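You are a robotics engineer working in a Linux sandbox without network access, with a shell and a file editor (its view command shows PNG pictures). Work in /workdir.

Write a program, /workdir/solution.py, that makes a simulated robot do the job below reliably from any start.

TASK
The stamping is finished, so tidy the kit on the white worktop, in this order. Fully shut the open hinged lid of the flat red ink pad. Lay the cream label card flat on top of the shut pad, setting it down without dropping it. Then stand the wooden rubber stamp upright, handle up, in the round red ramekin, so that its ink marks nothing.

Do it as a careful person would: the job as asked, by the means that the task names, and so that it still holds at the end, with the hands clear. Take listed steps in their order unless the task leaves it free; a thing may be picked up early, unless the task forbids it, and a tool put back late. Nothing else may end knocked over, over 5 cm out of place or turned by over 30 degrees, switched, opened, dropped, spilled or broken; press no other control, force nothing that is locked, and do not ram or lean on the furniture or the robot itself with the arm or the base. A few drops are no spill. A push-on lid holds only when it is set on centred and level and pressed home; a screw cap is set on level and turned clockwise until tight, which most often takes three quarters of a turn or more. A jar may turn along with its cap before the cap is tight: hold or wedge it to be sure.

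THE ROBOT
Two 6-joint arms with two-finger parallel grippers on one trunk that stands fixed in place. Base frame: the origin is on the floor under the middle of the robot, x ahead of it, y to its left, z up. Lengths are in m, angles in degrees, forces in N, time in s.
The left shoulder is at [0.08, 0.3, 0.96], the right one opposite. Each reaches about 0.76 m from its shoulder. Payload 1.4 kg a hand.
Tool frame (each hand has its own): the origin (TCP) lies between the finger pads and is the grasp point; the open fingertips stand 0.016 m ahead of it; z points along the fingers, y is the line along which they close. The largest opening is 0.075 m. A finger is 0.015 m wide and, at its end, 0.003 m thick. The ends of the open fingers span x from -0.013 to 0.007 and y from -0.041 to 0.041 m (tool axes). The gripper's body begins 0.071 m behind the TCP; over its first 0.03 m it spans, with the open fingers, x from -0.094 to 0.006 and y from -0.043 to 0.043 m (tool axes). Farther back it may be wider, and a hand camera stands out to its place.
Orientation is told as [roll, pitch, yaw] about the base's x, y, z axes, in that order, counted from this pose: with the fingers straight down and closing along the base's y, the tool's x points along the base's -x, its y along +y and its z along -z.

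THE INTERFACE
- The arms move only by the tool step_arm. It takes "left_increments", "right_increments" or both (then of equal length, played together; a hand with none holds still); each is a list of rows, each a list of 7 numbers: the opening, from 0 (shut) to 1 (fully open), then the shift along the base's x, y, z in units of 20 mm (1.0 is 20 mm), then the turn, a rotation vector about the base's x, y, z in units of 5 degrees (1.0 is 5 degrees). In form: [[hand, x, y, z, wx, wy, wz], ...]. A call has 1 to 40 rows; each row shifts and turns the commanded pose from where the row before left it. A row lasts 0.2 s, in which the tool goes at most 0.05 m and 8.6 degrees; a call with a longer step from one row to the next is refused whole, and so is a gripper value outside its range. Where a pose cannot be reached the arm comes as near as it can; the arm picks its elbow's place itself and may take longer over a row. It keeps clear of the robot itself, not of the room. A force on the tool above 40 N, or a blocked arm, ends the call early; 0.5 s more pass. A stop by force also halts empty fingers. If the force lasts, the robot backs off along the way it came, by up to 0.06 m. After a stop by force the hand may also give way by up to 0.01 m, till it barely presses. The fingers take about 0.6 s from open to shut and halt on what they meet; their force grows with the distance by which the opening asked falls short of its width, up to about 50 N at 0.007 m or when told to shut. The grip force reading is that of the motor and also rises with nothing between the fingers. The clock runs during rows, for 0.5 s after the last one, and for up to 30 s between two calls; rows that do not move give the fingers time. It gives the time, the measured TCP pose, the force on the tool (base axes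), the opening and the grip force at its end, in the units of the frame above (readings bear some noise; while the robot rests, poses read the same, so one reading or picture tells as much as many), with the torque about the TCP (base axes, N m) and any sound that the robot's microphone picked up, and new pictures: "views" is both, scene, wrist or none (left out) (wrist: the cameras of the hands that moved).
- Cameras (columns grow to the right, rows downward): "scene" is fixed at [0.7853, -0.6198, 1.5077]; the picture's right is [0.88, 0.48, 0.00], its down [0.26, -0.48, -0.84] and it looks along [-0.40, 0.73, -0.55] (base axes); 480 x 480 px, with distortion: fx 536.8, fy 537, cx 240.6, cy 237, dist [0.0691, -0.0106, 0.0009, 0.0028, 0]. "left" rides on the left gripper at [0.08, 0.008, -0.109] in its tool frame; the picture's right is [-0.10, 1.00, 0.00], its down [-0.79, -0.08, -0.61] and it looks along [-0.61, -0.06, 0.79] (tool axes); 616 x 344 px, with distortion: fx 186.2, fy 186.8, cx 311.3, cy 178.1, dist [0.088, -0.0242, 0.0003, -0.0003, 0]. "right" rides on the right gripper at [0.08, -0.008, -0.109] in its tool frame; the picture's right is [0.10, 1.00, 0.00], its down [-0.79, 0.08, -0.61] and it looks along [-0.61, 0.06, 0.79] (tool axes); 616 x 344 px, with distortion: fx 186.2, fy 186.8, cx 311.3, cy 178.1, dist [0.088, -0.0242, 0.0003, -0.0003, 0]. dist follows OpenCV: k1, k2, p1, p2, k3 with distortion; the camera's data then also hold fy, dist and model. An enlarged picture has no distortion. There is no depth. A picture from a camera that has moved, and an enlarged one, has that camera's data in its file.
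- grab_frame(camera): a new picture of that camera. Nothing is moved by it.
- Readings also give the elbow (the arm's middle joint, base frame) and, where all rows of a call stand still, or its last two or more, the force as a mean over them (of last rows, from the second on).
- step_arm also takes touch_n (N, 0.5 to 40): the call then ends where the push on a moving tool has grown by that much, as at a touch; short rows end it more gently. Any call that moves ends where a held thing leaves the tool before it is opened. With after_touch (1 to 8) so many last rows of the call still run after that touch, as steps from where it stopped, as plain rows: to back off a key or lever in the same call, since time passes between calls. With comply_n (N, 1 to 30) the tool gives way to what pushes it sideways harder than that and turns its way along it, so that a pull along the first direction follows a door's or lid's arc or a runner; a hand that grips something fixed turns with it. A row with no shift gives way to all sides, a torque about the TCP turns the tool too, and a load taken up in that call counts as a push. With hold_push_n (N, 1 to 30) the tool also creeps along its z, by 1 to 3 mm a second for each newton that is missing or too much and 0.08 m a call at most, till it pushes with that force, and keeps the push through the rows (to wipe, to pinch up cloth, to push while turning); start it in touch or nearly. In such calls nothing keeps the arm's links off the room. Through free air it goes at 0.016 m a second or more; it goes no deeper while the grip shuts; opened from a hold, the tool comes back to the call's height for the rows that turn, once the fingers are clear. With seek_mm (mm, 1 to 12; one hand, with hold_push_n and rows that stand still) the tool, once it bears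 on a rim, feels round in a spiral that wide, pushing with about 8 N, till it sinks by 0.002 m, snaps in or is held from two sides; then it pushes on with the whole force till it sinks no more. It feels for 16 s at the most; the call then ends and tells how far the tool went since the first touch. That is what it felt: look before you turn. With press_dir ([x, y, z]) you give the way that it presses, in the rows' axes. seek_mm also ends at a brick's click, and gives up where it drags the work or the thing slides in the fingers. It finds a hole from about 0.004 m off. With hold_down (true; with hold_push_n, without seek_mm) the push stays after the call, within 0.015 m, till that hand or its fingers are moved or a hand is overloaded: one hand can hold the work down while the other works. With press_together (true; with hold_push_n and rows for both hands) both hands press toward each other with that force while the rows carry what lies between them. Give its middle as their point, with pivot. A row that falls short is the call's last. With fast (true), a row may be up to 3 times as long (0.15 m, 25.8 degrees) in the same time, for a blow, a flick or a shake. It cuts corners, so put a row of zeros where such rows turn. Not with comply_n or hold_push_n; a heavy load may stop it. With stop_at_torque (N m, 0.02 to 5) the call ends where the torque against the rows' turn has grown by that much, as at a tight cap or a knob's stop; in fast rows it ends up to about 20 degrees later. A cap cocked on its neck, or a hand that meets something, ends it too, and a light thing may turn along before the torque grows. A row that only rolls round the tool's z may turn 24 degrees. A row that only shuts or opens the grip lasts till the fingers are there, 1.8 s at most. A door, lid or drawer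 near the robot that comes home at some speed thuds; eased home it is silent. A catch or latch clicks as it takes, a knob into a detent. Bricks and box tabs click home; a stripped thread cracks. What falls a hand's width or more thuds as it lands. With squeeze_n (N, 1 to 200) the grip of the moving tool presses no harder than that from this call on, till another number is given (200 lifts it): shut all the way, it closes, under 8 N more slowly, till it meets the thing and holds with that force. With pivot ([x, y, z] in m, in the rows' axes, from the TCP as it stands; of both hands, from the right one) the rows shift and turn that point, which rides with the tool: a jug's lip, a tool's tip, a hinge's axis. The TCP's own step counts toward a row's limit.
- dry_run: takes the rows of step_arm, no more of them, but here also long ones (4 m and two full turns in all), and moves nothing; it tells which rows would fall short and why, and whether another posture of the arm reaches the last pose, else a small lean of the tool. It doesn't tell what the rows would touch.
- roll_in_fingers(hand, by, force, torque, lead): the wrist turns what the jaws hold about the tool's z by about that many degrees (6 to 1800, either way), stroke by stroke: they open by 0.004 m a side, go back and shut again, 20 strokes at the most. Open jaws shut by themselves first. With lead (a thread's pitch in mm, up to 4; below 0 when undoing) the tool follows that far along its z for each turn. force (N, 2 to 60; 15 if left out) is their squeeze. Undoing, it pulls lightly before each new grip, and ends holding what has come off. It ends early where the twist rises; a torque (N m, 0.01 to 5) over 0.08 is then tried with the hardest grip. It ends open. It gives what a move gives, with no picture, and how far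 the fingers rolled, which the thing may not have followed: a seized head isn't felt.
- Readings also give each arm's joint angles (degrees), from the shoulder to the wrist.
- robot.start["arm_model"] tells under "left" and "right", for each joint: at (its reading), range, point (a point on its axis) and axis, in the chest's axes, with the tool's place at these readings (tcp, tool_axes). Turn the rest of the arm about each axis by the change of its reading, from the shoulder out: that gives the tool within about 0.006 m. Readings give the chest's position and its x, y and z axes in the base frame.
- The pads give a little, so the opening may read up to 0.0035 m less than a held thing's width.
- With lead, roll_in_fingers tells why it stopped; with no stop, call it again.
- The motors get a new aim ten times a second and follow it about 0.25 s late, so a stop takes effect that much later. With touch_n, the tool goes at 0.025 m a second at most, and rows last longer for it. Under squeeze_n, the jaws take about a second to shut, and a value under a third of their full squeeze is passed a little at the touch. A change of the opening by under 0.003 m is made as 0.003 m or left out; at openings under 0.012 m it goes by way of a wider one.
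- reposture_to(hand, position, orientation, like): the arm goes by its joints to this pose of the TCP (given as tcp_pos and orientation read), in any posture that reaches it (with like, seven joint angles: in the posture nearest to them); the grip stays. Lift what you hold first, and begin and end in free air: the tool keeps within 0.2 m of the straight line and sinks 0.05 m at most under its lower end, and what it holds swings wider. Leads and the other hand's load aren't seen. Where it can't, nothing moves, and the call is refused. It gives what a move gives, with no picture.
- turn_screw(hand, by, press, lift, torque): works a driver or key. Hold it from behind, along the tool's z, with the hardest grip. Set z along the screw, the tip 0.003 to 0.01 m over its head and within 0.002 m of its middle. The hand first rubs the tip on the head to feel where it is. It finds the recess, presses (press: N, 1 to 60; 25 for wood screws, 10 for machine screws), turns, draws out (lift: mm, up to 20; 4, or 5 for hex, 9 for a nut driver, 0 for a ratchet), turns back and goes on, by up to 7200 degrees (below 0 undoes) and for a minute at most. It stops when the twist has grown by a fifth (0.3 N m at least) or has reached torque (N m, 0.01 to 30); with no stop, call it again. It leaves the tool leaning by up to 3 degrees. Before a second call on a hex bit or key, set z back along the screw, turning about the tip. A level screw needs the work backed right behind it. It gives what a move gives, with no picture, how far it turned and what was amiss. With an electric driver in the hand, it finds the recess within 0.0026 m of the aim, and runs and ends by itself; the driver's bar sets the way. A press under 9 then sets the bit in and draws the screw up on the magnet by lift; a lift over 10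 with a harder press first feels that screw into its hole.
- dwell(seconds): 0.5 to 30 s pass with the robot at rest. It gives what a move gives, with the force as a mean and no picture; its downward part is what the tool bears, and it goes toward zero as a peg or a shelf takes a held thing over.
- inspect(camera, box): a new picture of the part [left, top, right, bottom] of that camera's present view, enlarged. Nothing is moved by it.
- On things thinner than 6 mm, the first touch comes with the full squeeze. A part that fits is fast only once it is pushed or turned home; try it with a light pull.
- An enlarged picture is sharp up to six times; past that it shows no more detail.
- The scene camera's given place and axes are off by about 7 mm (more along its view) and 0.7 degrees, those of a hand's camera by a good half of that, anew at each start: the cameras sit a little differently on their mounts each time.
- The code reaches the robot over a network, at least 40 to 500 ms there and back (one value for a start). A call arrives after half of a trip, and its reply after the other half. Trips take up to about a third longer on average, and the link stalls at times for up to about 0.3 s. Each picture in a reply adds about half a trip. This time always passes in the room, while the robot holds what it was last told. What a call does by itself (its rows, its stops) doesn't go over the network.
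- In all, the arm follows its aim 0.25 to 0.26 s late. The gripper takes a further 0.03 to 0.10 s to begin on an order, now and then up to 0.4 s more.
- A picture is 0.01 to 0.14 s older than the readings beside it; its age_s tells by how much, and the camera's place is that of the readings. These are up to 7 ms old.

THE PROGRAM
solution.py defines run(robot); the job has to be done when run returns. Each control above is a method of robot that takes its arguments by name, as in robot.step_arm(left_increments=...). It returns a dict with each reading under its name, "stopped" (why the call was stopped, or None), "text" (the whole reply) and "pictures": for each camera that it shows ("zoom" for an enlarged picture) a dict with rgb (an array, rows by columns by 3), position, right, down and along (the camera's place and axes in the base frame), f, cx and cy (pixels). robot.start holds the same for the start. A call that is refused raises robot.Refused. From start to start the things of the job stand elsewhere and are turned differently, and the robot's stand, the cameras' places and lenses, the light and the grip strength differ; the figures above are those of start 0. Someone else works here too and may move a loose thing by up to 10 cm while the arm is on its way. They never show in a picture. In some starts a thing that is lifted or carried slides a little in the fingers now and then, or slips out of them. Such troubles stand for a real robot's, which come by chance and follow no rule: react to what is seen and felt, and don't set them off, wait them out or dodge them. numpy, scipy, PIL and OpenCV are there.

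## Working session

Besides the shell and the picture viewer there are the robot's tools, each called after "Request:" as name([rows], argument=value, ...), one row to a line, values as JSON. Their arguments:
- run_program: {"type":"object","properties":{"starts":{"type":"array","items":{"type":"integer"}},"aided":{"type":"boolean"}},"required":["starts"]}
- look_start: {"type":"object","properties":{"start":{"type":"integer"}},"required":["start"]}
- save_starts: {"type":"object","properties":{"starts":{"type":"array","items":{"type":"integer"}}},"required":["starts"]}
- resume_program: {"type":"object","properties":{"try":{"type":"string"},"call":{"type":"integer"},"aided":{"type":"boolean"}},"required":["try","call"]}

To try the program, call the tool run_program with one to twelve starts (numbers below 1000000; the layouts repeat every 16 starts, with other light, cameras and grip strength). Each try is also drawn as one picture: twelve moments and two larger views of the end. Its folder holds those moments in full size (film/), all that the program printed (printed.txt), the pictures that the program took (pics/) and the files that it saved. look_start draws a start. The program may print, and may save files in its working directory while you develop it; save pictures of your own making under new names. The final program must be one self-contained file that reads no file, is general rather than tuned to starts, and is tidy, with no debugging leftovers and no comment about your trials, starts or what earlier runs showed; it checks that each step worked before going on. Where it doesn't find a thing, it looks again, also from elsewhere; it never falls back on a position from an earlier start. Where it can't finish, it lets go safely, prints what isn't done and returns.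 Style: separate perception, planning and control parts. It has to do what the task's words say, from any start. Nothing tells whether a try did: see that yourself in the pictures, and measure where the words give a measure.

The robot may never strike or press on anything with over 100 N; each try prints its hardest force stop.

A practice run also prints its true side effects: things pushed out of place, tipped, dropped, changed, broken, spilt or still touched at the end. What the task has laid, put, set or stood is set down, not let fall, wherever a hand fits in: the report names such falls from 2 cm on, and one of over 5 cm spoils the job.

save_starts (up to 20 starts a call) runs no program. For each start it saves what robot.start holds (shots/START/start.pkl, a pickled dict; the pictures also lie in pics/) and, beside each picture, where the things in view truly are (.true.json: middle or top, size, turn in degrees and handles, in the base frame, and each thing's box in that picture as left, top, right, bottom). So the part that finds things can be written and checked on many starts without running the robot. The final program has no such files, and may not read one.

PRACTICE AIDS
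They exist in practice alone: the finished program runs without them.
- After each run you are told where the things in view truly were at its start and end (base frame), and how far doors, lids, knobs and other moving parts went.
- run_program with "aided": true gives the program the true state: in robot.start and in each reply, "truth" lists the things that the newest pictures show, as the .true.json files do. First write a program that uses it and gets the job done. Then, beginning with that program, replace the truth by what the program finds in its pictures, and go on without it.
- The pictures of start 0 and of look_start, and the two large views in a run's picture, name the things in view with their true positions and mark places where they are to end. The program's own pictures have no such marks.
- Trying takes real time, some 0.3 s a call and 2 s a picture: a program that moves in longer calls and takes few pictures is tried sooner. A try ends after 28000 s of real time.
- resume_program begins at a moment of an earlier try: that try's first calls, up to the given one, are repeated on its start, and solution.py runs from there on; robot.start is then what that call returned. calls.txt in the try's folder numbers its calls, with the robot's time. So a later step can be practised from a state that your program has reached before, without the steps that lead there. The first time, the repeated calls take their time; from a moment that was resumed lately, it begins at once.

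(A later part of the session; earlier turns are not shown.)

```bash
cd /workdir && cat src/26_eyes.py src/30_planning.py
```

```text
# ======================================================================================
# Perception: looking
# ======================================================================================

class Eyes:
    """Takes pictures, finds the things in them and keeps the belief up to date."""

    def __init__(self, robot):
        self.robot, self.belief = robot, Belief(robot.start)
        self.cameras = {name: robot.start["pictures"][name] for name in ("scene", *SIDES)}
        self.fingers_seen, self.moved = set(), set()

    def look(self, camera, sought=()):
        """Study a whole picture; returns the names of the things seen."""
        self.cameras[camera] = self.robot.grab_frame(camera=camera)["pictures"][camera]
        return self.study(View(camera, self.cameras[camera]), sought)

    def zoom(self, camera, place, sought=(), half_width=0.14):
        """Study an enlarged picture of the surroundings of a place, if the camera has it in view."""
        lens = self.cameras[camera]
        given = camera_pose(lens) if camera == "scene" else self.belief.readings[camera] @ self.belief.mounts[camera]
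        x, y, depth = apply(inverse(self.belief.camera(camera, given)), place)
        size = np.array(lens["rgb"].shape[1::-1])
        pixel = np.array([x, y]) / max(depth, 1e-3) * lens["f"] + (lens["cx"], lens["cy"])
        if depth < 0.05 or (pixel < 0).any() or (pixel > size).any():
            return set()
        window = size * min(1, 2 * half_width * lens["f"] / depth / size.min())
        corner = np.clip(pixel - window / 2, 0, size - window)
        picture = self.robot.inspect(camera=camera, box=[int(v) for v in (*corner, *(corner + window))])
        return self.study(View(camera, picture["pictures"]["zoom"]), sought)

    def study(self, view, sought=()):
        """Follow the known things in a view and search it for the sought ones that are not where they were."""
        belief, fits, guesses = self.belief, {}, {}
        names = list(THINGS)
        if belief.camera(view.camera, view.given)[0, 3] > (belief.place("edge")[0] if "edge" in belief.things else 0.40):
            names.append("edge")
        for name in names:
            fit = self._fit(view, name, name) if name in belief.things else None
            if name in sought and not (fit and fit.agreement > 0.85 and fit.coverage > 0.5):
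                found, guess = self._search(view, name)
                if found and not (fit and fit.coverage * fit.agreement > found.coverage * found.agreement - 0.1):
                    fit, guesses[name] = found, guess
            if fit and fit.agreement > 0.7 and fit.coverage > 0.3:
                fits[name] = fit
        self._measure_fingers(view)
        known = {name: fit for name, fit in fits.items() if name in belief.things}
        odd = belief.misfits(view, known)
        belief.learn(view, {name: fit for name, fit in known.items() if name not in odd})
        fresh = {name: fit for name, fit in fits.items() if name not in known or name in odd and fit.coverage > 0.5}
        for name in fresh:
            if name in guesses:
                belief.expect(name, *guesses[name])
            else:
                belief.unsettle(name)
        belief.learn(view, fresh)
        self.moved |= set(fresh) & set(known)
        self._map_cloth(view)
        return set(fits) - (set(odd) - set(fresh))

    def _fit(self, view, name, slot):
        """Fit a thing's shape, starting from where the belief has it under the slot's name."""
        camera, shape = self.belief.camera(view.camera, view.given), SHAPES[name]
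        neighbours = [part for other in THINGS
                      if other != name and other in self.belief.things and SHAPES[other].colour == shape.colour
                      for part in SHAPES[other].silhouettes(view, inverse(camera) @ self.belief.pose(other),
                                                            self.belief.angle(other))]
        return fit_shape(view, shape, *self.belief.forecast(view, slot), neighbours)

    def _search(self, view, name):
        """The best convincing fit anywhere that the thing can be, and the guess that led to it."""
        belief, best = self.belief, (None, None)
        camera = belief.camera(view.camera, view.given)
        if name == "edge":
            guesses = likely_edge(view, camera)
        else:
            postures = [(np.eye(4), angle) for angle in ((92, 2) if name == "pad" else (0,))]
            guesses = likely_places(view, camera, SHAPES[name], postures, self._area(name))
        for pose, angle in guesses:
            if name in belief.things and name != "edge" and angle < 45:
                turn = yaw_of(belief.pose(name)) - yaw_of(pose)
                pose = pose @ standing((0, 0, 0), turn - wrapped(turn, min(SHAPES[name].period, 180)))
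            belief.expect("guess", pose, angle)
            fit = self._fit(view, name, "guess")
            if (fit and fit.agreement > 0.78 and fit.coverage > 0.5 and not belief.misfits(view, {"guess": fit})
                    and (not best[0] or fit.coverage > best[0].coverage)):
                best = (fit, (pose, angle))
        return best

    def _area(self, name):
        """The places where a thing may stand, each at the height of what is there to stand on."""
        belief, area = self.belief, SEARCH_AREA.copy()
        if name in belief.things:
            area = area[np.linalg.norm(area[:, :2] - belief.place(name)[:2], axis=1) < 0.18]
        if name == "card" and "pad" in belief.things and belief.angle("pad") < 45:
            area[(abs(apply(inverse(belief.pose("pad")), area)[:, :2]) < PAD_HALF).all(1), 2] = PAD_HEIGHT
        if name == "stamp" and "ramekin" in belief.things:
            area[np.linalg.norm(area - belief.place("ramekin"), axis=1) < 0.03, 2] = RAMEKIN_FLOOR
        return area

    def _measure_fingers(self, view):
        """Find the open fingertips once in each hand's picture: they tell how its camera is mounted."""
        side = view.camera
        if side in SIDES and side not in self.fingers_seen:
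            self.belief.expect_fingers(side)
            fit = self._fit(view, "fingers", "fingers")
            if fit and fit.coverage > 0.85 and not self.belief.misfits(view, {"fingers": fit}):
                self.belief.learn(view, {"fingers": fit})
                self.fingers_seen.add(side)

    def _map_cloth(self, view):
        camera = self.belief.camera(view.camera, view.given)
        pink = sample(cv2.erode(view.colours["pink"], np.ones((3, 3))), view.pixels_of(camera, SEARCH_AREA))
        self.belief.pink_votes += pink > 0.7


# ======================================================================================
# Planning: room and reach
# ======================================================================================

class Failed(Exception):
    """A step of the job cannot be done."""


class Interrupted(Exception):
    """A move was stopped before its end."""


@dataclass
class Solid:
    """An obstacle: a box, with its upright edges rounded outward by a radius."""
    pose: np.ndarray
    low: tuple
    high: tuple
    radius: float = 0.0

    def distance(self, points):
        local = apply(inverse(self.pose), points)
        beyond = np.maximum(np.subtract(self.low, local), local - self.high)
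        flat = (np.linalg.norm(np.maximum(beyond[:, :2], 0), axis=1)
                + np.minimum(beyond[:, :2].max(1), 0) - self.radius)
        sides = np.c_[flat, beyond[:, 2]]
        return np.linalg.norm(np.maximum(sides, 0), axis=1) + np.minimum(sides.max(1), 0)


# Along a finger: z, its least x and its thickness.
FINGER_SECTIONS = [(0.016, -0.005, 0.003), (0.003, -0.013, 0.003), (-0.007, -0.018, 0.005),
                   (-0.023, -0.030, 0.010), (-0.037, -0.045, 0.016), (-0.05, -0.06, 0.022), (-0.07, -0.085, 0.027)]
# The gripper's body, its motor and the camera on its bracket: x, y, z and radius.
HAND_BALLS = np.array(
    [(x, y, z, 0.008) for x in (-0.086, -0.058, -0.03, -0.002) for y in (-0.035, 0, 0.035) for z in (-0.079, -0.095)]
    + [(-0.044, 0, z, 0.036) for z in (-0.125, -0.15)]
    + [(0.02, 0, -0.14, 0.015), (0.055, 0, -0.14, 0.015), (0.088, 0, -0.119, 0.024)])


def hand_balls(opening, tips):
    fingers = [(x, sense * (opening / 2 + y), z, 0) for z, least, thickness in FINGER_SECTIONS if tips or z < 0
               for x in (least, least / 2, 0.006) for y in (0, thickness) for sense in (-1, 1)]
    return np.vstack([fingers, HAND_BALLS])


def card_corners():
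    return np.array([(x, y, 0) for x in np.linspace(-1, 1, 5) for y in np.linspace(-1, 1, 3)]) * [*CARD_HALF, 0]


def between(a, b, share):
    """The pose that lies this share of the straight way from a to b."""
    turn = rotation_vector(b[:3, :3] @ a[:3, :3].T)
    return frame(rotation(turn * share) @ a[:3, :3], a[:3, 3] + share * (b[:3, 3] - a[:3, 3]))


def tip_at(point, axes):
    """The tool's pose with the fingertips at a point."""
    return frame(axes, point - axes @ TIP)


class Space:
    """What an arm can reach and how much room it has there."""

    def __init__(self, belief, side, ignored=()):
        self.belief, self.side, self.arm = belief, side, belief.arms[side]
        self.solids = [solid for name in ("edge", "pad", "lid", "ramekin", "stamp", "other hand")
                       if name not in ignored for solid in self.solids_of(name)]

    def solids_of(self, name):
        belief = self.belief
        if name == "other hand":
            other = belief.hand(SIDES[self.side == "left"])
            return [Solid(other, (-0.05, 0, -0.22), (0.06, 0, 0.02), 0.05)]
        if name == "edge":
            edge = belief.pose("edge") if "edge" in belief.things else standing((0.32, 0, 0), 0)
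            return [Solid(edge, (0, -2, -1), (2, 2, 0)), Solid(edge, (0.33, -2, 0), (2, 2, 0.035))]
        thing = "pad" if name == "lid" else name
        if thing not in belief.things or belief.things[thing].holder:
            return []
        pose = belief.pose(thing)
        if name == "pad":
            return [Solid(pose, (*-PAD_HALF, 0), (*PAD_HALF, 0.014))]
        if name == "lid":
            return [Solid(pose @ lid_frame(belief.angle("pad")),
                          (-PAD_HALF[0], -LID_LENGTH, 0), (PAD_HALF[0], 0, LID_THICKNESS))]
        if name == "ramekin":
            return [Solid(pose, (0, 0, 0), (0, 0, RAMEKIN_HEIGHT), RAMEKIN_RADIUS)]
        return [Solid(pose, (*-STAMP_HALF, 0), (*STAMP_HALF, 0.02)),
                Solid(pose, (0, 0, 0), (0, 0, KNOB_HEIGHT + KNOB_RADIUS), KNOB_RADIUS)]

    def distance(self, points):
        return np.min([solid.distance(points) for solid in self.solids], axis=0)

    def joints(self, pose):
        return self.arm.joints(self.belief.reading_for(self.side, pose))

    def room(self, pose, joints, opening, tips=True):
        """Clearance as a share of what is wanted: little at the fingertips, more farther up."""
        balls = hand_balls(opening, tips)
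        _, _, elbow, knuckle, wrist, _ = self.arm.chain(joints)[1] - UP * NOMINAL_WORKTOP
        points = np.vstack([apply(pose, balls[:, :3]), wrist, np.linspace(knuckle, elbow, 4)])
        radii = np.r_[balls[:, 3], np.full(5, 0.042)]
        wanted = np.r_[np.clip(0.2 * (TIP[2] - balls[:, 2]), 0.008, 0.025), np.full(5, 0.03)]
        return ((self.distance(points) - radii) / wanted).min()

    def ease(self, poses, opening, tips=True):
        """Up to 2 for poses with plenty of reach and room; far below 0 where either is lacking."""
        reach, room = 1.0, 1.0
        for pose in poses:
            joints = self.joints(pose)
            reach = min(reach, (self.arm.margin(joints) - 3) / 20)
            if reach < 0:
                return -np.inf
            room = min(room, self.room(pose, joints, opening, tips))
            if room < 0.25:
                return -np.inf
        return reach + room

    def way(self, goal, opening):
        """Joint waypoints that take the empty hand to a pose, lifting it as far as the way needs."""
        start, end = self.arm.joints(self.belief.readings[self.side]), self.joints(goal)

        def room(waypoints):
            steps = [a + (b - a) * share for a, b in zip([start, *waypoints], waypoints)
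                     for share in np.linspace(0, 1, int(abs(b - a).max() / 4) + 2)[1:]]
            return min(self.room(self.belief.hand(self.side, self.arm.pose(q)), q, opening) for q in steps)

        wanted, best = min(1.5, 0.9 * room([start]), 0.9 * self.room(goal, end, opening)), (-np.inf, None)
        for lift in (0, 6, 12, 20, 30):
            raised = np.array([0, -lift, 0, 0, 0, 0])
            waypoints = [start + raised, end + raised, end] if lift else [end]
            best = max(best, (room(waypoints), waypoints), key=lambda way: way[0])
            if best[0] >= wanted:
                break
        return best[1]


# ======================================================================================
# Planning: the moves of the job
# ======================================================================================

HOVER = 0.05
PINCH_LEAN, PINCH_OPENING, RELEASE_OPENING = 70, 0.062, 0.06
CARD_INSIDE = 0.010
STAMP_LIFT = RAMEKIN_HEIGHT + 0.02

# Poses from which a hand looks over the worktop: side, place, azimuth, lean, roll.
WATCH_POSES = {"left": frame(tool_axes(-8, 45), (0.31, 0.31, 0.27)),
               "right": frame(tool_axes(30, 47), (0.30, -0.20, 0.27))}
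LOOKOUTS = [(side, frame(tool_axes(*posture), place)) for side, place, posture in [
    ("left", (0.34, 0.27, 0.21), (-10, 33, 0)),
    ("left", (0.46, 0.14, 0.19), (-25, 45, -85)),
    ("left", (0.47, 0.26, 0.19), (-5, 45, 70)),
    ("right", (0.33, -0.04, 0.19), (45, 38, 0)),
    ("right", (0.43, 0.02, 0.18), (42, 52, 70)),
    ("left", (0.52, 0.20, 0.17), (-15, 50, 0)),
]]


@dataclass
class Posture:
    side: str
    axes: np.ndarray


def postures(belief, place, leans, rolls=(0,), swings=(0, -25, 25, -50, 50)):
    """Ways to point either hand at a place, each with how far it departs from the plainest."""
    for side, lean, roll, swing in product(SIDES, leans, rolls, swings):
        azimuth = bearing(place - belief.arms[side].foot) + swing
        yield Posture(side, tool_axes(azimuth, lean, roll)), abs(swing) / 150 + abs(roll) / 300 + abs(lean - leans[0]) / 60


def best_of(rated, what):
    score, choice = max(rated, key=lambda pair: pair[0], default=(-np.inf, None))
    if score == -np.inf:
        raise Failed(f"no hand has the reach and the room to {what}")
    return choice


def spaces(belief, ignored=()):
    return {side: Space(belief, side, ignored) for side in SIDES}


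# ---- the lid

def lid_sweep(belief, axes):
    """Poses that bring the fingertips down behind the open lid and then along its arc."""
    pad, angle = belief.pose("pad"), belief.angle("pad")

    def behind(turn, inward, gap):
        return tip_at(apply(pad @ lid_frame(turn), (0, inward - LID_LENGTH, LID_THICKNESS + gap)), axes)

    first = behind(angle, -0.006, 0.028)
    arc = [behind(turn, 0.014, 0.002) for turn in np.linspace(angle, min(30, angle - 10), 6)]
    return [shifted(first, UP * 0.02 - axes[:, 2] * 0.03), first, *arc]


def plan_lid_sweep(belief):
    whole, lidless = spaces(belief), spaces(belief, ("lid",))

    def rate(posture):
        poses = lid_sweep(belief, posture.axes)
        return min(whole[posture.side].ease(poses[:2], 0), lidless[posture.side].ease(poses[3::2], 0))

    return best_of(((rate(posture) - cost, posture)
                    for posture, cost in postures(belief, belief.place("pad"), (45, 35, 55, 65), (0, -60, 60))),
                   "push the lid")


def lid_catch(belief):
    """Where to press the lid home: near its free edge, above the tray."""
    return apply(belief.pose("pad") @ lid_frame(belief.angle("pad")), (0, 0.018 - LID_LENGTH, LID_THICKNESS))


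def plan_touch(belief, points, what):
    """A posture in which the shut fingertips can come down on the first point and slide through the others."""
    space = spaces(belief)

    def rate(posture):
        poses = [tip_at(point, posture.axes) for point in points]
        poses += [shifted(pose, UP * HOVER) for pose in (poses[0], poses[-1])]
        return space[posture.side].ease(poses, 0, tips=False)

    return best_of(((rate(posture) - cost, posture)
                    for posture, cost in postures(belief, np.mean(points, axis=0), (40, 30, 50, 60), (0, -60, 60))),
                   what)


# ---- the card

def card_inside_edge(belief):
    """How far the card's middle lies within the worktop's front edge, and how far it juts out."""
    card = inverse(belief.pose("edge")) @ belief.pose("card")
    return card[0, 3], -apply(card, card_corners())[:, 0].min()


def card_can_be_pinched(belief):
    inside, overhang = card_inside_edge(belief)
    return inside < CARD_INSIDE + 0.0025 + max(0, (overhang + inside - 0.035) / 2)


def card_touch(belief, shift):
    """Where to press on the card so that what it lies on bears the finger before and after a shift."""
    card = belief.place("card")
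    if card[2] > PAD_HEIGHT / 2:
        return card + shift / max(np.linalg.norm(shift), 0.02) * 0.01
    return card + AHEAD * 0.008


def plan_card_route(belief):
    """Shifts, from where it lies, that slide the card to the front edge past the other things."""
    card, edge = belief.pose("card"), belief.pose("edge")
    outward = (CARD_INSIDE - card_inside_edge(belief)[0]) * edge[:3, 0]
    space, corners = Space(belief, "left", ("edge", "other hand")), apply(card, card_corners())
    cloth = SEARCH_AREA[belief.pink_votes >= 2][::3]

    def clearance(shift):
        to_cloth = np.linalg.norm(corners[:, None] + shift - cloth, axis=2).min(initial=1) - 0.018
        return min(space.distance(corners + shift).min(), to_cloth, 0.02)

    def rate(route):
        gaps = [clearance(a + (b - a) * share) for a, b in zip([0 * outward, *route], route)
                for share in np.linspace(0, 1, 9)[1:]]
        length = np.linalg.norm(np.diff([0 * outward, *route], axis=0), axis=1).sum()
        return min(gaps) + np.mean(gaps) - 0.1 * length

    routes = [[outward]]
    for aside in np.outer([0.015, 0.03, 0.05, 0.075, 0.1, 0.13], [-1, 1]).ravel():
        routes += [[outward + aside * edge[:3, 1]], [aside * edge[:3, 1], outward + aside * edge[:3, 1]]]
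    return max(routes if np.linalg.norm(outward) > 0.015 else routes[:1], key=rate)


@dataclass
class Transfer:
    """How a hand takes a thing and how it is turned to put it down."""
    side: str
    take: np.ndarray
    put: np.ndarray
    height: float = 0.0


def level(axes):
    """The level direction in which the fingers point."""
    return heading(bearing(axes[:, 2]))


def card_pinch(belief, axes):
    """The tool's pose to pinch the card's overhang, the card's pose in the shut fingers and how deep it lies in them.

    The fingers slope, so the rising lower one lifts the card's near end while its far end stays down.
    """
    card, edge, forward = belief.pose("card"), belief.pose("edge"), level(axes)
    inside, slope = card_inside_edge(belief)[0], np.radians(90 - PINCH_LEAN)
    near = (CARD_HALF / np.maximum(abs(forward @ card[:3, :2]), 1e-6)).min()
    far = (card_corners() @ card[:3, :3].T @ forward).max()
    skew = forward @ edge[:3, 0]
    depth = min(0.02, near - 0.015, near - (inside + 0.003 + 0.006 * np.sqrt(1 - skew**2)) / skew)
    tip_height = (far + near - depth) * np.sin(slope)
    tip = card[:3, 3] + forward * (depth - near + tip_height * np.tan(slope)) + UP * tip_height
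    lifted = rotation(np.cross(UP, forward) * (90 - PINCH_LEAN)) @ card[:3, :3]
    pose = tip_at(tip, axes)
    return pose, inverse(pose) @ frame(lifted, tip + axes[:, 2] * (near - depth)), depth


def card_lay(belief, axes, grip):
    """The tool's pose with the held card's far end on the lid and the fingertips just clear of the pad.

    Also returns how far within the lid's outline the card's middle comes to lie.
    """
    pad, forward, held = belief.pose("pad"), level(axes), frame(axes) @ grip
    lid = Solid(pad, (*-PAD_HALF, -1), (*PAD_HALF, 1))
    tips = np.array([TIP + (x, 0, 0) for x in (-0.008, 0, 0.008)]) @ axes.T
    centred = pad[:3, 3] - held[:3, 3] * (1, 1, 0)
    centred[2] = PAD_HEIGHT - apply(held, card_corners())[:, 2].min()
    places = centred - np.outer(np.arange(0, 0.09, 0.001), forward)
    place = next(place for place in places if lid.distance(place + tips).min() > 0.002)
    return frame(axes, place), -lid.distance([place + held[:3, 3]])[0]


def plan_card_transfer(belief):
    space, rated = spaces(belief), []
    for side, roll, azimuth in product(SIDES, (-90, 90), (0, -15, 15, -30, 30)):
        take = tool_axes(azimuth, PINCH_LEAN, roll)
        pinch, grip, depth = card_pinch(belief, take)
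        taking = space[side].ease([pinch, shifted(pinch, -level(take) * 0.03)], PINCH_OPENING, tips=False)
        for turn in range(-80, 81, 10) if depth > 0.009 and taking > 0 else ():
            put = tool_axes(turn, PINCH_LEAN, roll)
            lay, support = card_lay(belief, put, grip)
            askew = abs(wrapped(yaw_of(lay @ grip) - yaw_of(belief.pose("pad")), 180))
            putting = space[side].ease([lay, shifted(lay, -level(put) * 0.03)], RELEASE_OPENING, tips=False)
            if support > 0.006 and putting > 0:
                merit = min(depth / 0.018, 1) + min(support / 0.018, 1) - askew / 60 - abs(azimuth) / 100
                rated.append((min(taking, putting) + merit, Transfer(side, take, put), pinch, lay, grip))
    for _, transfer, pinch, lay, grip in sorted(rated, key=lambda option: -option[0]):
        for transfer.height in (0.065, 0.09, 0.125):
            ends = [shifted(pose, UP * (transfer.height - pose[2, 3])) for pose in (pinch, lay)]
            way = [between(*ends, share) for share in np.linspace(0, 1, 9)]
            card = np.vstack([apply(pose @ grip, card_corners()) for pose in way])
            if space[transfer.side].ease(way, 0) > 0.6 and space[transfer.side].distance(card).min() > 0.012:
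                return transfer
    raise Failed("no hand has the reach and the room to carry the card to the pad")


# ---- the stamp

def stamp_grasp(belief, axes):
    return frame(axes, apply(belief.pose("stamp"), UP * KNOB_HEIGHT))


def stamp_set(belief, axes, grip):
    """The tool's pose, turned as little as need be from the axes, with the held stamp standing in the ramekin."""
    stamp = frame(axes) @ grip
    return standing(belief.place("ramekin") + UP * RAMEKIN_FLOOR, yaw_of(stamp)) @ inverse(grip)


def plan_stamp_transfer(belief):
    space, rated = spaces(belief, ("stamp",)), []
    for posture, cost in postures(belief, belief.place("stamp"), (45, 35, 55, 62)):
        side, grasp = posture.side, stamp_grasp(belief, posture.axes)
        lifted = shifted(grasp, UP * STAMP_LIFT)
        taking = space[side].ease([grasp, shifted(grasp, -grasp[:3, 2] * 0.06), lifted], FULL_OPENING)
        for swing in (0, -25, 25) if taking > 0 else ():
            turn = bearing(belief.place("ramekin") - belief.arms[side].foot) + swing - bearing(grasp[:3, 2])
            put = rotation(UP * turn) @ posture.axes
            down = stamp_set(belief, put, inverse(grasp) @ belief.pose("stamp"))
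            above = shifted(down, UP * STAMP_LIFT)
            putting = space[side].ease([down, above, between(lifted, above, 0.5)], 0.05, tips=False)
            rated.append((min(taking, putting) - cost - abs(swing) / 150, Transfer(side, posture.axes, put)))
    return best_of(rated, "move the stamp into the ramekin")
```

```bash
cd /workdir && cat src/40_control.py src/50_job.py
```

```text
# ======================================================================================
# Control
# ======================================================================================

JOINT_STIFFNESS = np.array([80, 80, 80, 10, 10, 10])  # N m per radian
JOINT_FRICTION = np.array([0.15, 0.45, 0.45, 0.35, 0.2, 0.25])  # degrees that a moving joint trails


class Arm:
    """Moves one soft arm: it leads the joints by their friction and load and trims by the readings."""

    def __init__(self, robot, belief, side):
        self.robot, self.belief, self.side, self.model = robot, belief, side, belief.arms[side]
        self.opening, self.width, self.sounds = FULL_OPENING, FULL_OPENING, []
        self._start_from_reading()
        self.command = belief.readings[side]

    @property
    def pose(self):
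        return self.belief.hand(self.side)

    @property
    def tip(self):
        return apply(self.pose, TIP)

    def _read_joints(self):
        return self.model.joints(self.belief.readings[self.side])

    def _start_from_reading(self):
        self.target, self.lead, self.trim = self._read_joints(), np.zeros(6), np.zeros(6)

    def _joints_for(self, pose):
        return self.model.joints(self.belief.reading_for(self.side, pose))

    def _aim(self, joints, push=0.0):
        """The joint command that brings the arm to these angles with the tips pushing down so hard."""
        self.lead = np.clip(self.lead + 2 * (joints - self.target), -JOINT_FRICTION, JOINT_FRICTION)
        self.target = joints
        tool, points, ways = self.model.chain(joints)
        torques = (np.cross(apply(tool, TIP) - points, -UP * push) * ways).sum(1)
        aim = joints + self.lead + self.trim + np.degrees(torques / JOINT_STIFFNESS)
        return np.clip(aim, self.model.low - (0, 0, 6, 0, 0, 0) + 1, self.model.high - 1)

    def _play(self, aims, openings=None, **options):
        """Send joint commands as rows, split where a step would be too long."""
        rows = []
        for aim, opening in zip(aims, [self.opening] * len(aims) if openings is None else openings):
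            goal = self.model.pose(aim)
            shift = goal[:3, 3] - self.command[:3, 3]
            turn = rotation_vector(goal[:3, :3] @ self.command[:3, :3].T)
            count = int(max(np.linalg.norm(shift) / 0.04, np.linalg.norm(turn) / 8)) + 1
            rows += [np.r_[opening / FULL_OPENING, shift / count / 0.02, turn / count / 5].tolist()] * count
            self.command, self.opening = goal, opening
        for first in range(0, len(rows), 40):
            reply = self.robot.step_arm(**{self.side + "_increments": rows[first:first + 40]}, **options)
            for side in SIDES:
                self.belief.moved_to(side, read_pose(reply, side))
            self.width = reply[self.side + "_grip_width"]
            self.sounds.append(str(reply.get("heard", "")))
            if reply["stopped"] or any("out of reach" in key for key in reply):
                self.command = self.belief.readings[self.side]
                self._start_from_reading()
                raise Interrupted(reply["stopped"] or "the arm fell short")

    def _line(self, start, goal, step):
        distance, turn = gap_between(start, goal)
        count = int(max(distance / step, turn / min(7, 400 * step))) + 1
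        return [self._joints_for(between(start, goal, k / count)) for k in range(1, count + 1)]

    def _target_pose(self):
        return self.belief.hand(self.side, self.model.pose(self.target))

    def travel(self, goal, opening=None):
        """Take the empty hand to a pose through free air."""
        self.opening, self.trim = self.opening if opening is None else opening, np.zeros(6)
        aims = []
        for waypoint in Space(self.belief, self.side).way(goal, self.opening):
            distance, turn = gap_between(self.model.pose(self.target), self.model.pose(waypoint))
            count = int(max(distance / 0.03, turn / 7, abs(waypoint - self.target).max() / 6)) + 1
            aims += [self._aim(joints) for joints in np.linspace(self.target, waypoint, count + 1)[1:]]
        self._play(aims + aims[-1:])

    def glide(self, *poses, step=0.015):
        """Move through poses on straight lines, so far a row."""
        starts = [self._target_pose(), *poses]
        aims = [self._aim(joints) for ends in zip(starts, poses) for joints in self._line(*ends, step)]
        self._play(aims + aims[-1:])

    def settle(self, pose, step=0.015, tolerance=0.0012):
        """Move to a pose and trim the command till the readings agree with it."""
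        self.glide(pose, step=step)
        for _ in range(6):
            distance, turn = gap_between(self.pose, pose)
            if distance < tolerance and turn < 0.7:
                break
            error = self.target - self._read_joints()
            self.lead = np.clip(self.lead + error, -JOINT_FRICTION, JOINT_FRICTION)
            self.trim = np.clip(self.trim + 0.8 * error, -2, 2)
            self._play([self._aim(self.target)] * 2)

    def grip(self, opening, rows=1, **options):
        """Open or shut the fingers, over so many rows."""
        openings = np.linspace(min(self.opening, self.width), opening, rows + 1)[1:]
        self._play([self._aim(self.target)] * (rows + 2), [*openings, opening, opening], **options)

    def wait(self, seconds):
        self._play([self._aim(self.target)] * int(seconds * 5))

    def lower_from_pinch(self, opening):
        """Open sloping fingers slowly while the hand advances, so that the lower one sinks straight down."""
        pose, openings = self._target_pose(), np.linspace(0, opening, 9)[[1, 2, 3, 4, 5, 6, 7, 8, 8]]
        advance = pose[:3, 2] * (1, 1, 0) * -pose[2, 2] / np.linalg.norm(pose[:2, 2]) / 2
        self._play([self._aim(self._joints_for(shifted(pose, advance * width))) for width in openings], openings)

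    def press(self, force):
        """Push down with the fingertips where they are aimed."""
        self._play([self._aim(self.target, force * share) for share in (0.8, 1, 1)])

    def slide(self, shift, force, tolerance=0.0015):
        """Draw the pressing fingertips along a level shift; returns how far they went."""
        start = self.tip
        wanted = shift
        for _ in range(6):
            pose = self._target_pose()
            aims = [self._aim(joints, force) for joints in self._line(pose, shifted(pose, wanted), 0.008)]
            self._play(aims + aims[-1:])
            wanted = (start + shift - self.tip) * (1, 1, 0)
            if np.linalg.norm(wanted) < tolerance:
                break
            wanted *= min(0.8, 0.02 / np.linalg.norm(wanted))
        return (self.tip - start) * (1, 1, 0)

    def lift_off(self, height):
        """Take the load off without moving the fingertips, then raise them."""
        self._start_from_reading()
        self.glide(shifted(self.pose, UP * height), step=0.01)


# ======================================================================================
# The job
# ======================================================================================

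ATTEMPTS = 4
PRESS_FORCES = (3, 6, 9, 12, 16, 20, 25, 30)
DRAG_FORCE = 3.5
STAMP_SQUEEZE = 30


class Job:
    def __init__(self, robot):
        self.eyes = Eyes(robot)
        self.belief = self.eyes.belief
        self.arms = {side: Arm(robot, self.belief, side) for side in SIDES}
        self.working = None

    # ---- looking

    def use(self, side):
        """Hand the work to one arm; the other withdraws to where it watches."""
        if self.working not in (None, side):
            self.arms[self.working].travel(WATCH_POSES[self.working])
        self.working = side
        return self.arms[side]

    def survey(self):
        """Raise the hands and look until everything has been found."""
        for arm in self.arms.values():
            arm.glide(shifted(arm.pose, (-0.025, 0, 0.13)), step=0.03)
        for side, arm in self.arms.items():
            arm.travel(WATCH_POSES[side])
        everything = (*THINGS, "edge")
        for camera in ("scene", *SIDES):
            self.eyes.look(camera, everything)
        for count, (side, pose) in enumerate(LOOKOUTS, 1):
            self.use(side).travel(pose)
            self.eyes.look(side, everything)
            missing = [name for name in everything if name not in self.belief.things]
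            if count >= 2 and not missing:
                return
        raise Failed("could not find: " + ", ".join(missing))

    def glance(self, *names):
        """Look at things with the working hand, and with the other cameras if it misses one."""
        place, seen = np.mean([self.belief.place(name) for name in names], axis=0), set()
        for camera in (self.working, "scene", SIDES[self.working == "left"]):
            seen |= self.eyes.zoom(camera, place, names)
            if seen >= set(names):
                return True
        return False

    def find(self, *names):
        """Look at things until they are seen at rest, if need be from elsewhere with the empty hand."""
        lookouts = iter(LOOKOUTS)
        for _ in range(len(LOOKOUTS) + ATTEMPTS):
            self.eyes.moved.clear()
            if self.glance(*names):
                if not self.eyes.moved & set(names):
                    return
                self.arms[self.working].wait(1)
                continue
            side, pose = next(lookouts, (None, None))
            if side is None or any(self.belief.things[name].holder for name in THINGS):
                break
            self.use(side).travel(pose)
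            self.eyes.look(side, names)
        raise Failed("lost sight of the " + " and the ".join(names))

    def approach(self, names, plan, hover, opening):
        """Plan, take the hand to the plan's hover pose and look, till the things are where the plan had them."""
        for _ in range(2 * ATTEMPTS):
            choice = plan()
            arm = self.use(choice.side)
            arm.travel(hover(choice), opening)
            self.find(*names)
            distance, turn = gap_between(arm.pose, hover(choice))
            if self.working == choice.side and distance < 0.02 and turn < 10:
                return arm, choice
        raise Failed("the " + names[0] + " does not stay in one place")

    # ---- step 1: the lid

    def shut_pad(self):
        belief = self.belief
        for _ in range(2 * ATTEMPTS):
            if belief.angle("pad") > 20:
                self.tip_lid()
            elif self.press_lid():
                return
        raise Failed("the lid does not stay shut")

    def tip_lid(self):
        belief = self.belief
        arm, posture = self.approach(["pad"], lambda: plan_lid_sweep(belief),
                                     lambda posture: lid_sweep(belief, posture.axes)[0], 0)
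        _, first, *arc = lid_sweep(belief, posture.axes)
        arm.glide(first)
        arm.glide(*arc, step=0.006)
        arm.glide(shifted(arc[-1], UP * 0.03))
        belief.expect("pad", belief.pose("pad"), 4)
        self.find("pad")

    def press_lid(self):
        """Press the lid harder and harder until its catch clicks; tells whether it is then shut."""
        belief = self.belief
        arm, posture = self.approach(["pad"], lambda: plan_touch(belief, [lid_catch(belief)], "press the lid"),
                                     lambda posture: tip_at(lid_catch(belief) + UP * HOVER, posture.axes), 0)
        if belief.angle("pad") > 20:
            return False
        arm.settle(tip_at(lid_catch(belief) + UP * 0.005, posture.axes), tolerance=0.003)
        arm.sounds.clear()
        arm.glide(tip_at(lid_catch(belief) - UP * 0.002, posture.axes))
        for force in PRESS_FORCES:
            arm.press(force)
            clicked = any("click" in sound for sound in arm.sounds)
            if clicked:
                break
        arm.lift_off(HOVER)
        belief.expect("pad", belief.pose("pad"), 2)
        self.find("pad")
        return belief.angle("pad") < (3 if clicked else 1.5)

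    # ---- step 2: the card

    def card_offset(self):
        """Where the card's middle lies from the middle of the lid, or None if it is not on the lid."""
        offset = self.belief.place("card") - self.belief.place("pad")
        return offset * (1, 1, 0) if offset[2] > PAD_HEIGHT / 2 else None

    def lay_card(self):
        belief = self.belief
        for _ in range(4 * ATTEMPTS):
            offset = self.card_offset()
            if offset is not None:
                if np.linalg.norm(offset) < 0.006:
                    return
                self.drag_card(["card", "pad"], lambda: [-self.card_offset()])
            elif card_can_be_pinched(belief):
                self.carry_card()
            else:
                self.drag_card(["card"], lambda: plan_card_route(belief))
        raise Failed("the card does not come to lie on the pad")

    def drag_card(self, names, route):
        """Slide the card under the shut fingertips by the shifts that the route gives."""
        belief = self.belief

        def spot():
            return card_touch(belief, route()[-1])

        arm, posture = self.approach(
            names, lambda: plan_touch(belief, [spot()] + [spot() + shift for shift in route()], "slide the card"),
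            lambda posture: tip_at(spot() + UP * HOVER, posture.axes), 0)
        shifts, start = route(), spot()
        arm.settle(tip_at(start + UP * 0.01, posture.axes), tolerance=0.003)
        arm.glide(tip_at(start + UP * 0.002, posture.axes), step=0.004)
        arm.press(DRAG_FORCE)
        gone = np.zeros(3)
        for shift in shifts:
            gone += arm.slide(shift - gone, DRAG_FORCE)
        arm.lift_off(HOVER)
        belief.expect("card", shifted(belief.pose("card"), gone))
        self.find(*names)

    def carry_card(self):
        belief = self.belief

        def before(transfer):
            return shifted(card_pinch(belief, transfer.take)[0], UP * 0.07 - level(transfer.take) * 0.03)

        arm, transfer = self.approach(["card"], lambda: plan_card_transfer(belief), before, PINCH_OPENING)
        if not card_can_be_pinched(belief):
            return
        pinch, grip, _ = card_pinch(belief, transfer.take)
        arm.glide(shifted(pinch, -level(transfer.take) * 0.025))
        arm.settle(shifted(pinch, -level(transfer.take) * 0.008), step=0.008, tolerance=0.002)
        arm.settle(pinch, step=0.004)
        arm.grip(0, rows=8)
        belief.expect("card", arm.pose @ grip, holder=arm.side)

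        def raised(pose):
            return shifted(pose, UP * (transfer.height - pose[2, 3]))

        arm.glide(raised(shifted(pinch, level(transfer.take) * 0.02)), step=0.008)
        for _ in range(ATTEMPTS):
            above = raised(card_lay(belief, transfer.put, belief.grip("card"))[0])
            if gap_between(arm.pose, above)[0] < 0.012:
                break
            arm.glide(above)
            self.find("pad")
            self.eyes.zoom("scene", belief.place("card"), ["card"])
            self.eyes.zoom(SIDES[arm.side == "left"], belief.place("card"), ["card"])
        lay = card_lay(belief, transfer.put, belief.grip("card"))[0]
        arm.settle(shifted(lay, UP * 0.008), step=0.008, tolerance=0.002)
        arm.settle(lay, step=0.004)
        card = belief.pose("card")
        arm.lower_from_pinch(RELEASE_OPENING)
        away = shifted(arm.pose, -level(transfer.put) * 0.035)
        arm.glide(away, shifted(away, UP * 0.07), step=0.008)
        belief.expect("card", standing((*card[:2, 3], PAD_HEIGHT), yaw_of(card)))
        self.find("card", "pad")

    # ---- step 3: the stamp

    def stamp_is_home(self):
        stamp, ramekin = self.belief.pose("stamp"), self.belief.pose("ramekin")
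        return np.linalg.norm(stamp[:3, 3] - ramekin[:3, 3]) < 0.02 and tilt_of(stamp) < 10

    def stand_stamp(self):
        for _ in range(ATTEMPTS):
            self.carry_stamp()
            if self.stamp_is_home():
                return
        raise Failed("the stamp does not come to stand in the ramekin")

    def carry_stamp(self):
        belief = self.belief
        arm, transfer = self.approach(
            ["stamp"], lambda: plan_stamp_transfer(belief),
            lambda transfer: shifted(stamp_grasp(belief, transfer.take), -transfer.take[:, 2] * 0.065), FULL_OPENING)
        for back in (0.012, 0):
            arm.settle(shifted(stamp_grasp(belief, transfer.take), -transfer.take[:, 2] * back), step=0.01)
            self.find("stamp")
        arm.settle(stamp_grasp(belief, transfer.take))
        arm.grip(0.04)
        arm.grip(0, rows=4, squeeze_n=STAMP_SQUEEZE)
        belief.expect("stamp", belief.pose("stamp"), holder=arm.side)
        arm.glide(shifted(arm.pose, UP * STAMP_LIFT), step=0.008)
        for height in (STAMP_LIFT, RAMEKIN_HEIGHT + 0.003, RAMEKIN_HEIGHT - 0.002, 0.025, 0.008):
            arm.settle(shifted(stamp_set(belief, transfer.put, belief.grip("stamp")), UP * height), step=0.012)
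            self.find("ramekin")
        arm.settle(stamp_set(belief, transfer.put, belief.grip("stamp")), step=0.003, tolerance=0.002)
        stamp = belief.pose("stamp")
        arm.grip(0.055, rows=4, squeeze_n=200)
        belief.expect("stamp", standing((*stamp[:2, 3], RAMEKIN_FLOOR), yaw_of(stamp)))
        arm.glide(shifted(arm.pose, UP * 0.015 - arm.pose[:3, 2] * 0.06), step=0.01)
        self.find("stamp", "ramekin")

    def withdraw(self):
        if self.working:
            self.arms[self.working].travel(WATCH_POSES[self.working], FULL_OPENING)


def run(robot):
    job = Job(robot)
    steps = [("find the things", job.survey), ("shut the ink pad", job.shut_pad),
             ("lay the card on the pad", job.lay_card), ("stand the stamp in the ramekin", job.stand_stamp)]
    for done, (_, step) in enumerate(steps):
        try:
            step()
        except (Failed, Interrupted, robot.Refused) as reason:
            print(f"Not done: {'; '.join(words for words, _ in steps[done:])} ({reason}).")
            break
    else:
        print("Done: the pad is shut, the card lies on it and the stamp stands in the ramekin.")
    job.withdraw()
```

```bash
cd /workdir && cat dev/build.sh dev/hook.py dev/lg.sh dev/rd.py dev/vis.py dev/r1.py dev/p1.py dev/layouts.py dev/only_stamp.py; ls runs/009_start5 | head -30; ls shots/0; cat shots/0/pics/000_scene.true.json | head -c 2500
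```

```text
#!/bin/bash
# build.sh [extra files...]  -> solution.py
cd /workdir; cat src/*.py "$@" > solution.py; cat src/*.py > dev/prog.py; python3 -c "import ast;ast.parse(open('/workdir/solution.py').read())"


# ---- dev hook (never part of the final program)
import pickle, time, traceback
_LOG=[]; _T={}; _N={'pad':'ink pad','ramekin':'ramekin','stamp':'rubber stamp','card':'label card'}
def _log(*a):
    with open('log.txt','a') as f: print(*a,file=f)
def _keep(*e):
    with open('log.pkl','ab') as f: pickle.dump(e,f)
class _Proxy:
    def __init__(s,r): s._r=r; s.start=r.start; s.Refused=r.Refused; s.n=0; s.t=0; _keep('start',{},r.start)
    def __getattr__(s,k):
        def call(**kw):
            rep=getattr(s._r,k)(**kw); s.n+=1; s.t=rep.get('time_s',s.t); _keep(k,kw,rep)
            for t in rep.get('truth',[]): _T[t['name']]=t
            if rep.get('heard') or rep.get('stopped'): _log('      !!',s.n,rep.get('heard'),rep.get('stopped'))
            return rep
        return call
def _truth():
    o=''
    for n,m in _N.items():
        if m in _T: t=_T[m]; o+=f" {n[:2]}({t['centre'][0]*1000:.0f},{t['centre'][1]*1000:.0f},{t['foot_top_z'][0]*1000-910:.0f},y{t['yaw']:.0f},t{t['tilt']:.0f})"
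    if 'ink pad lid' in _T: o+=f" lid{_T['ink pad lid']['now']}"
    return o
def _est(b):
    o=''
    for n in THINGS:
        if n in b.things:
            p=b.pose(n); o+=f" {n[:2]}({p[0,3]*1000:.0f},{p[1,3]*1000:.0f},{p[2,3]*1000:.0f},y{yaw_of(p):.0f},t{tilt_of(p):.0f})"
    if 'pad' in b.things: o+=f" lid{b.angle('pad'):.1f}"
    if 'edge' in b.things: o+=f" e{b.place('edge')[0]*1000:.0f}"
    return o
def _wrap(cls,name,post):
    f=getattr(cls,name)
    def g(self,*a,**k):
        r=f(self,*a,**k); post(self,r,a,k); return r
    setattr(cls,name,g)
_u=View._undistorted
def _und(self,p):
    r=_u(self,p); self.rgb=r[0].clip(0,255).astype(np.uint8); return r
View._undistorted=_und
_study=Eyes.study
def _studied(self,view,sought=()):
    b=self.belief; _keep('before',{'camera':view.camera,'sought':tuple(sought),'fingers':set(self.fingers_seen)},dict(state=b.state,cov=b.covariance,slots=b.slots,things={n:vars(t) for n,t in b.things.items()},readings=b.readings))
    seen=_study(self,view,sought); im=view.rgb[...,::-1].copy(); cam=b.camera(view.camera,view.given)
    for n in (*THINGS,'edge'):
        if n in b.things:
            l=SHAPES[n].outline(view,inverse(cam)@b.pose(n),b.angle(n))
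            for u in l.pixels[view.shows(l.pixels)]: cv2.circle(im,(int(u[0]*16),int(u[1]*16)),10,(0,200,0) if n in seen else (255,0,0),-1,cv2.LINE_AA,4)
    cv2.imwrite(f'v{_P.n:03d}.jpg',im)
    _log(f"  v{_P.n:03d} {view.camera[:2]} saw {''.join(n[0] if n in seen else '-' for n in (*THINGS,'edge'))} want {''.join(n[0] for n in sought)} moved {''.join(n[0] for n in self.moved)} E{_est(b)}")
    return seen
Eyes.study=_studied
def _moved(name):
    def post(self,r,a,k):
        e=untwist(inverse(self._target_pose())@self.pose); e=self.pose[:3,:3]@e[3:]
        _log(f"  {_P.n:4d} {_P.t:5.0f}s {self.side[0]} {name} tip{(self.tip*1000).round().astype(int).tolist()} err{e.round(1).tolist()} w{self.width*1000:.1f} T{_truth()}")
    return post
for _m in ('travel','glide','settle','grip','press','slide','lower_from_pinch'): _wrap(Arm,_m,_moved(_m))
def _announce(name):
    f=getattr(Job,name)
    def g(self,*a,**k):
        _log('==',name,_P.n); _P.marks.append(f'{name}@{_P.n}'); return f(self,*a,**k)
    setattr(Job,name,g)
for _m in [m for m in vars(Job) if m.split('_')[0] in('tip','press','drag','carry','right','turn')]: _announce(_m)
_run=run
def run(robot):
    global _P
    _P=_Proxy(robot); _P.marks=[]; t=time.time()
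    try: _run(_P)
    except Exception: _log(traceback.format_exc()); print(traceback.format_exc()[-600:])
    print(' '.join(_P.marks),f'calls {_P.n} sim {_P.t:.0f}s real {time.time()-t:.0f}s')
#!/bin/bash
# lg.sh run [drop-pattern things] : compact log
sed -E "s/ (${2:-ra|st})\([^)]*\)//g; s/ +/ /g; s/, /,/g" /workdir/runs/$1/log.txt | awk '{ if ($4=="settle" && $1==last) next; last=$1; print }'
import pickle
def read(run):
    out=[]
    with open(f'/workdir/runs/{run}/log.pkl','rb') as f:
        while True:
            try: out.append(pickle.load(f))
            except EOFError: return out
import sys,pickle,time,json; sys.path.insert(0,'/workdir/dev')
import numpy as np, cv2
from prog import *
import prog
from sheet import sheet
from layouts import layout
NAMES={'pad':'ink pad','ramekin':'ramekin','stamp':'rubber stamp','card':'label card'}
def draw(eyes,view,scale=1,names=None,seen=()):
    b=eyes.belief; im=view.rgb[...,::-1].copy(); im=cv2.resize(im,None,fx=scale,fy=scale,interpolation=cv2.INTER_CUBIC)
    cam=b.camera(view.camera,view.given)
    for n in names or (*THINGS,'edge'):
        if n in b.things:
            l=SHAPES[n].outline(view,inverse(cam)@b.pose(n),b.angle(n))
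            for u in (l.pixels[view.shows(l.pixels)]+.5)*scale-.5: cv2.circle(im,(int(u[0]*16),int(u[1]*16)),10,(0,200,0) if n in seen else (255,0,0),-1,cv2.LINE_AA,4)
    return im
_u=View._undistorted
def _und(self,p):
    r=_u(self,p); self.rgb=r[0].clip(0,255).astype(np.uint8); return r
View._undistorted=_und
def errors(b,T):
    o=''
    for n in THINGS:
        if n in b.things and NAMES[n] in T:
            t=T[NAMES[n]]; p=b.pose(n); e=(p[:2,3]-t['centre'][:2])*1000
            o+=f" {n[:3]}({e[0]:5.1f},{e[1]:5.1f}"+(f",{wrapped(yaw_of(p)-t['yaw'],SHAPES[n].period):4.1f}" if n!='ramekin' else '')+(f" a{b.angle(n):.1f}" if n=='pad' else '')+')'
    if 'edge' in b.things: o+=f" edge {b.place('edge')[0]*1000:.1f} {yaw_of(b.pose('edge')):.1f}"
    return o
class Fake:
    def __init__(s,start): s.start=start
from vis import *
for s in map(int,sys.argv[1:]):
    L=pickle.load(open(f'/workdir/runs/006_start{s}/log.pkl','rb')); T=layout(s)
    eyes=Eyes(Fake(L[0][1])); b=eyes.belief; ims=[]
    for i,(tag,rep) in enumerate(L[1:],1):
        cam='scene' if tag.startswith('zoom') else tag; pic=rep['pictures']['zoom' if tag.startswith('zoom') else tag]
        if cam!='scene': b.moved_to(cam,read_pose(rep,cam))
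        t=time.time(); v=View(cam,pic); eyes.moved=set(); seen=eyes.study(v,(*THINGS,'edge') if not tag.startswith('zoom') else ())
        print(i,cam[:2],''.join(n[0] if n in seen else '-' for n in (*THINGS,'edge')),eyes.moved or '',errors(b,T),f'{time.time()-t:.1f}s')
        cv2.imwrite(f'/workdir/pics/r{s}_{i:02d}.png',draw(eyes,v,seen=seen))
    for k in b.slots:
        if k.split()[0] in('left','right','scene','worktop'): print(k,b.state[b.slots[k]].round(1),np.sqrt(np.diag(b.covariance))[b.slots[k]].round(1))
    print(eyes.fingers_seen)
from vis import *
def truth_belief(s):
    st=pickle.load(open(f'/workdir/shots/{s}/start.pkl','rb')); b=Belief(st); T=layout(s)
    for n,m in NAMES.items(): b.expect(n,standing((*T[m]['centre'][:2],0),T[m]['yaw']),92.2 if n=='pad' else 0)
    b.expect('edge',standing((T['top drawer']['handles'][0][0],0,0),0))
    c=np.array(T['dish cloth']['corners']); b.pink_votes[(SEARCH_AREA[:,1]<c[:,1].max()-0.018)&(SEARCH_AREA[:,0]>c[:,0].min())&(SEARCH_AREA[:,0]<c[:,0].max())]=5
    for side in SIDES: b.readings[side]=b.reading_for(side,WATCH_POSES[side])
    return b
def desc(side,axes):
    e=Rotation.from_matrix(axes@FINGERS_DOWN).as_euler('ZYZ',degrees=True); return f"{side[0]} az{wrapped(e[0]+180):.0f} l{e[1]:.0f} r{wrapped(e[2]+180):.0f}"
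if __name__=='__main__':
  b=truth_belief(0)
  for side,p in [*WATCH_POSES.items(),*LOOKOUTS]:
    sp=Space(b,side); q=sp.joints(p); print(side,q.round(0),round(sp.arm.margin(q)),'cam',(p@b.mounts[side])[:3,3].round(2),(p@b.mounts[side])[:3,2].round(2))
  for s in range(16):
    b=truth_belief(s); t=time.time(); o=f'{s:2d}'
    try:
        p=plan_lid_sweep(b); o+=' lid '+desc(p.side,p.axes)
        b.expect('pad',b.pose('pad'),0); p=plan_touch(b,[lid_catch(b)],'press'); o+=' | press '+desc(p.side,p.axes)
        r=plan_card_route(b); o+=f' | route {np.round(np.array(r)[:,:2]*1000).astype(int).tolist()}'
        c=b.place('card'); p=plan_touch(b,[c]+[c+x for x in r],'drag'); o+=' '+desc(p.side,p.axes)
        b.expect('card',shifted(b.pose('card'),r[-1])); tr=plan_card_transfer(b)
        pin,grip,depth=card_pinch(b,tr.take); lay,sup=card_lay(b,tr.put,grip)
        o+=f' | {desc(tr.side,tr.take)} > {desc(tr.side,tr.put)} h{tr.height} d{depth*1000:.0f} s{sup*1000:.0f} ask{wrapped(yaw_of(lay@grip)-yaw_of(b.pose("pad")),180):.0f}'
        tr=plan_stamp_transfer(b); o+=f' | {desc(tr.side,tr.take)} > {desc(tr.side,tr.put)}'
    except Failed as e: o+=' FAIL '+str(e)
    print(o,f'{time.time()-t:.1f}s')
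import json,glob,pickle
import numpy as np
def layout(s):
    T={}
    for k in (s%16,s%16+16,s%16+32,s%16+48):
      for f in glob.glob(f'/workdir/shots/{k}/pics/*.true.json'):
        d=json.load(open(f))['things']
        for t in d: T.setdefault(t['name'],t)
    return T
if __name__=='__main__':
  import cv2
  ims=[]
  for s in range(16):
    T=layout(s); S=420
    im=np.full((240,330,3),255,np.uint8)
    P=lambda p:(int((0.58-p[1])*S),int((0.78-p[0])*S))
    def rect(t,col,sz=None):
        a=np.radians(t['yaw']); R=np.array([[np.cos(a),-np.sin(a)],[np.sin(a),np.cos(a)]]); sz=np.array(t['size'][:2])/2
        q=[P(R@(sz*k)+t['centre'][:2]) for k in np.array([[1,1],[-1,1],[-1,-1],[1,-1]])]
        cv2.polylines(im,[np.array(q)],True,col,1); return q
    if 'dish cloth' in T: cv2.polylines(im,[np.array([P(c) for c in T['dish cloth']['corners']])],True,(200,100,255),1)
    q=rect(T['ink pad'],(0,0,255)); cv2.line(im,q[0],q[1],(0,0,0),3)
    rect(T['label card'],(0,160,160)); rect(T['rubber stamp'],(0,80,160)); cv2.circle(im,P(T['ramekin']['centre']),int(.045*S),(0,0,255),1)
    e=T['top drawer']['handles'][0][0] if 'top drawer' in T else 0
    cv2.line(im,P([e,0.6]),P([e,-0.3]),(100,100,100),1)
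    cv2.putText(im,f'{s} e={e}',(5,15),0,0.5,(0,0,0)); cv2.rectangle(im,(0,0),(329,239),(0,0,0),1)
    for n,t in T.items():
        if n not in('ink pad','label card','rubber stamp','ramekin','dish cloth','ink pad lid') and 'drawer' not in n: cv2.putText(im,n[:9],P(t['centre']),0,0.35,(255,0,0))
    ims.append(im)
  cv2.imwrite('/workdir/pics/a.png',np.vstack([np.hstack(ims[i*4:i*4+4]) for i in range(4)]))
def _skip(self): pass
def _fz(self):
    for side in SIDES: _P.inspect(camera=side,box=[230,120,390,210])
Job.shut_pad=_fz; Job.lay_card=_skip
calls.txt
film
film.png
log.pkl
log.txt
pics
printed.txt
solution.py
v005.jpg
v006.jpg
v007.jpg
v009.jpg
v011.jpg
v013.jpg
v017.jpg
v019.jpg
v024.jpg
v026.jpg
v028.jpg
v030.jpg
v038.jpg
v040.jpg
v048.jpg
v050.jpg
v062.jpg
v064.jpg
v065.jpg
v066.jpg
v068.jpg
v069.jpg
pics
start.pkl
{"time_s": 0.0, "things": [{"name": "ink pad lid", "centre": [0.642, 0.049, 0.955], "moves": "turns", "axis": [0.92, -0.39, 0.0], "pivot": [0.645, 0.056, 0.919], "now": 92.2, "shut_open": [0.0, 180.0], "box": [335, 270, 397, 341]}, {"name": "label card", "centre": [0.424, 0.064, 0.911], "size": [0.085, 0.055, 0.001], "yaw": 127.0, "tilt": 0, "foot_top_z": [0.91, 0.911], "box": [229, 265, 265, 296]}, {"name": "ink pad", "centre": [0.659, 0.089, 0.917], "size": [0.11, 0.075, 0.014], "yaw": 157.0, "tilt": 0, "foot_top_z": [0.91, 0.924], "box": [386, 308, 419, 344]}, {"name": "rubber stamp", "centre": [0.426, 0.255, 0.949], "size": [0.062, 0.032, 0.078], "yaw": -152.0, "tilt": 0, "foot_top_z": [0.91, 0.988], "handles": [[0.426, 0.255, 0.971]], "box": [277, 199, 307, 236]}, {"name": "ramekin", "centre": [0.627, 0.289, 0.933], "size": [0.09, 0.088, 0.046], "yaw": -110.0, "tilt": 0, "foot_top_z": [0.91, 0.956], "box": [370, 221, 420, 265]}, {"name": "sponge",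 "centre": [0.54, -0.395, 0.926], "corners": [[0.585, -0.425, 0.939], [0.585, -0.365, 0.913], [0.495, -0.365, 0.913], [0.495, -0.425, 0.913]], "top_z": 0.942, "box": [115, 477, 131, 482]}, {"name": "dish cloth", "centre": [0.536, -0.181, 0.911], "corners": [[0.682, -0.333, 0.911], [0.684, -0.031, 0.911], [0.381, -0.022, 0.911], [0.378, -0.325, 0.911]], "top_z": 0.912, "own_corners": [[0.381, -0.022, 0.911], [0.378, -0.325, 0.911], [0.682, -0.333, 0.911], [0.684, -0.031, 0.911]], "lies_open": 1.0, "box": [72, 298, 370, 482]}, {"name": "top drawer", "centre": [0.624, 0.117, 0.786], "handles": [[0.38, 0.117, 0.805]], "moves": "slides", "axis": [-1.0, 0.0, 0.0], "now": 0.0, "shut_open": [0.0, 0.475]}, {"name": "second drawer", "centre": [0.624, 0.117, 0.641], "handles": [[0.38, 0.117, 0.659]], "moves": "slides", "axis": [-1.0, 0.0, 0.0], "now": 0.0, "shut_open": [0.0, 0.475]}]}
```

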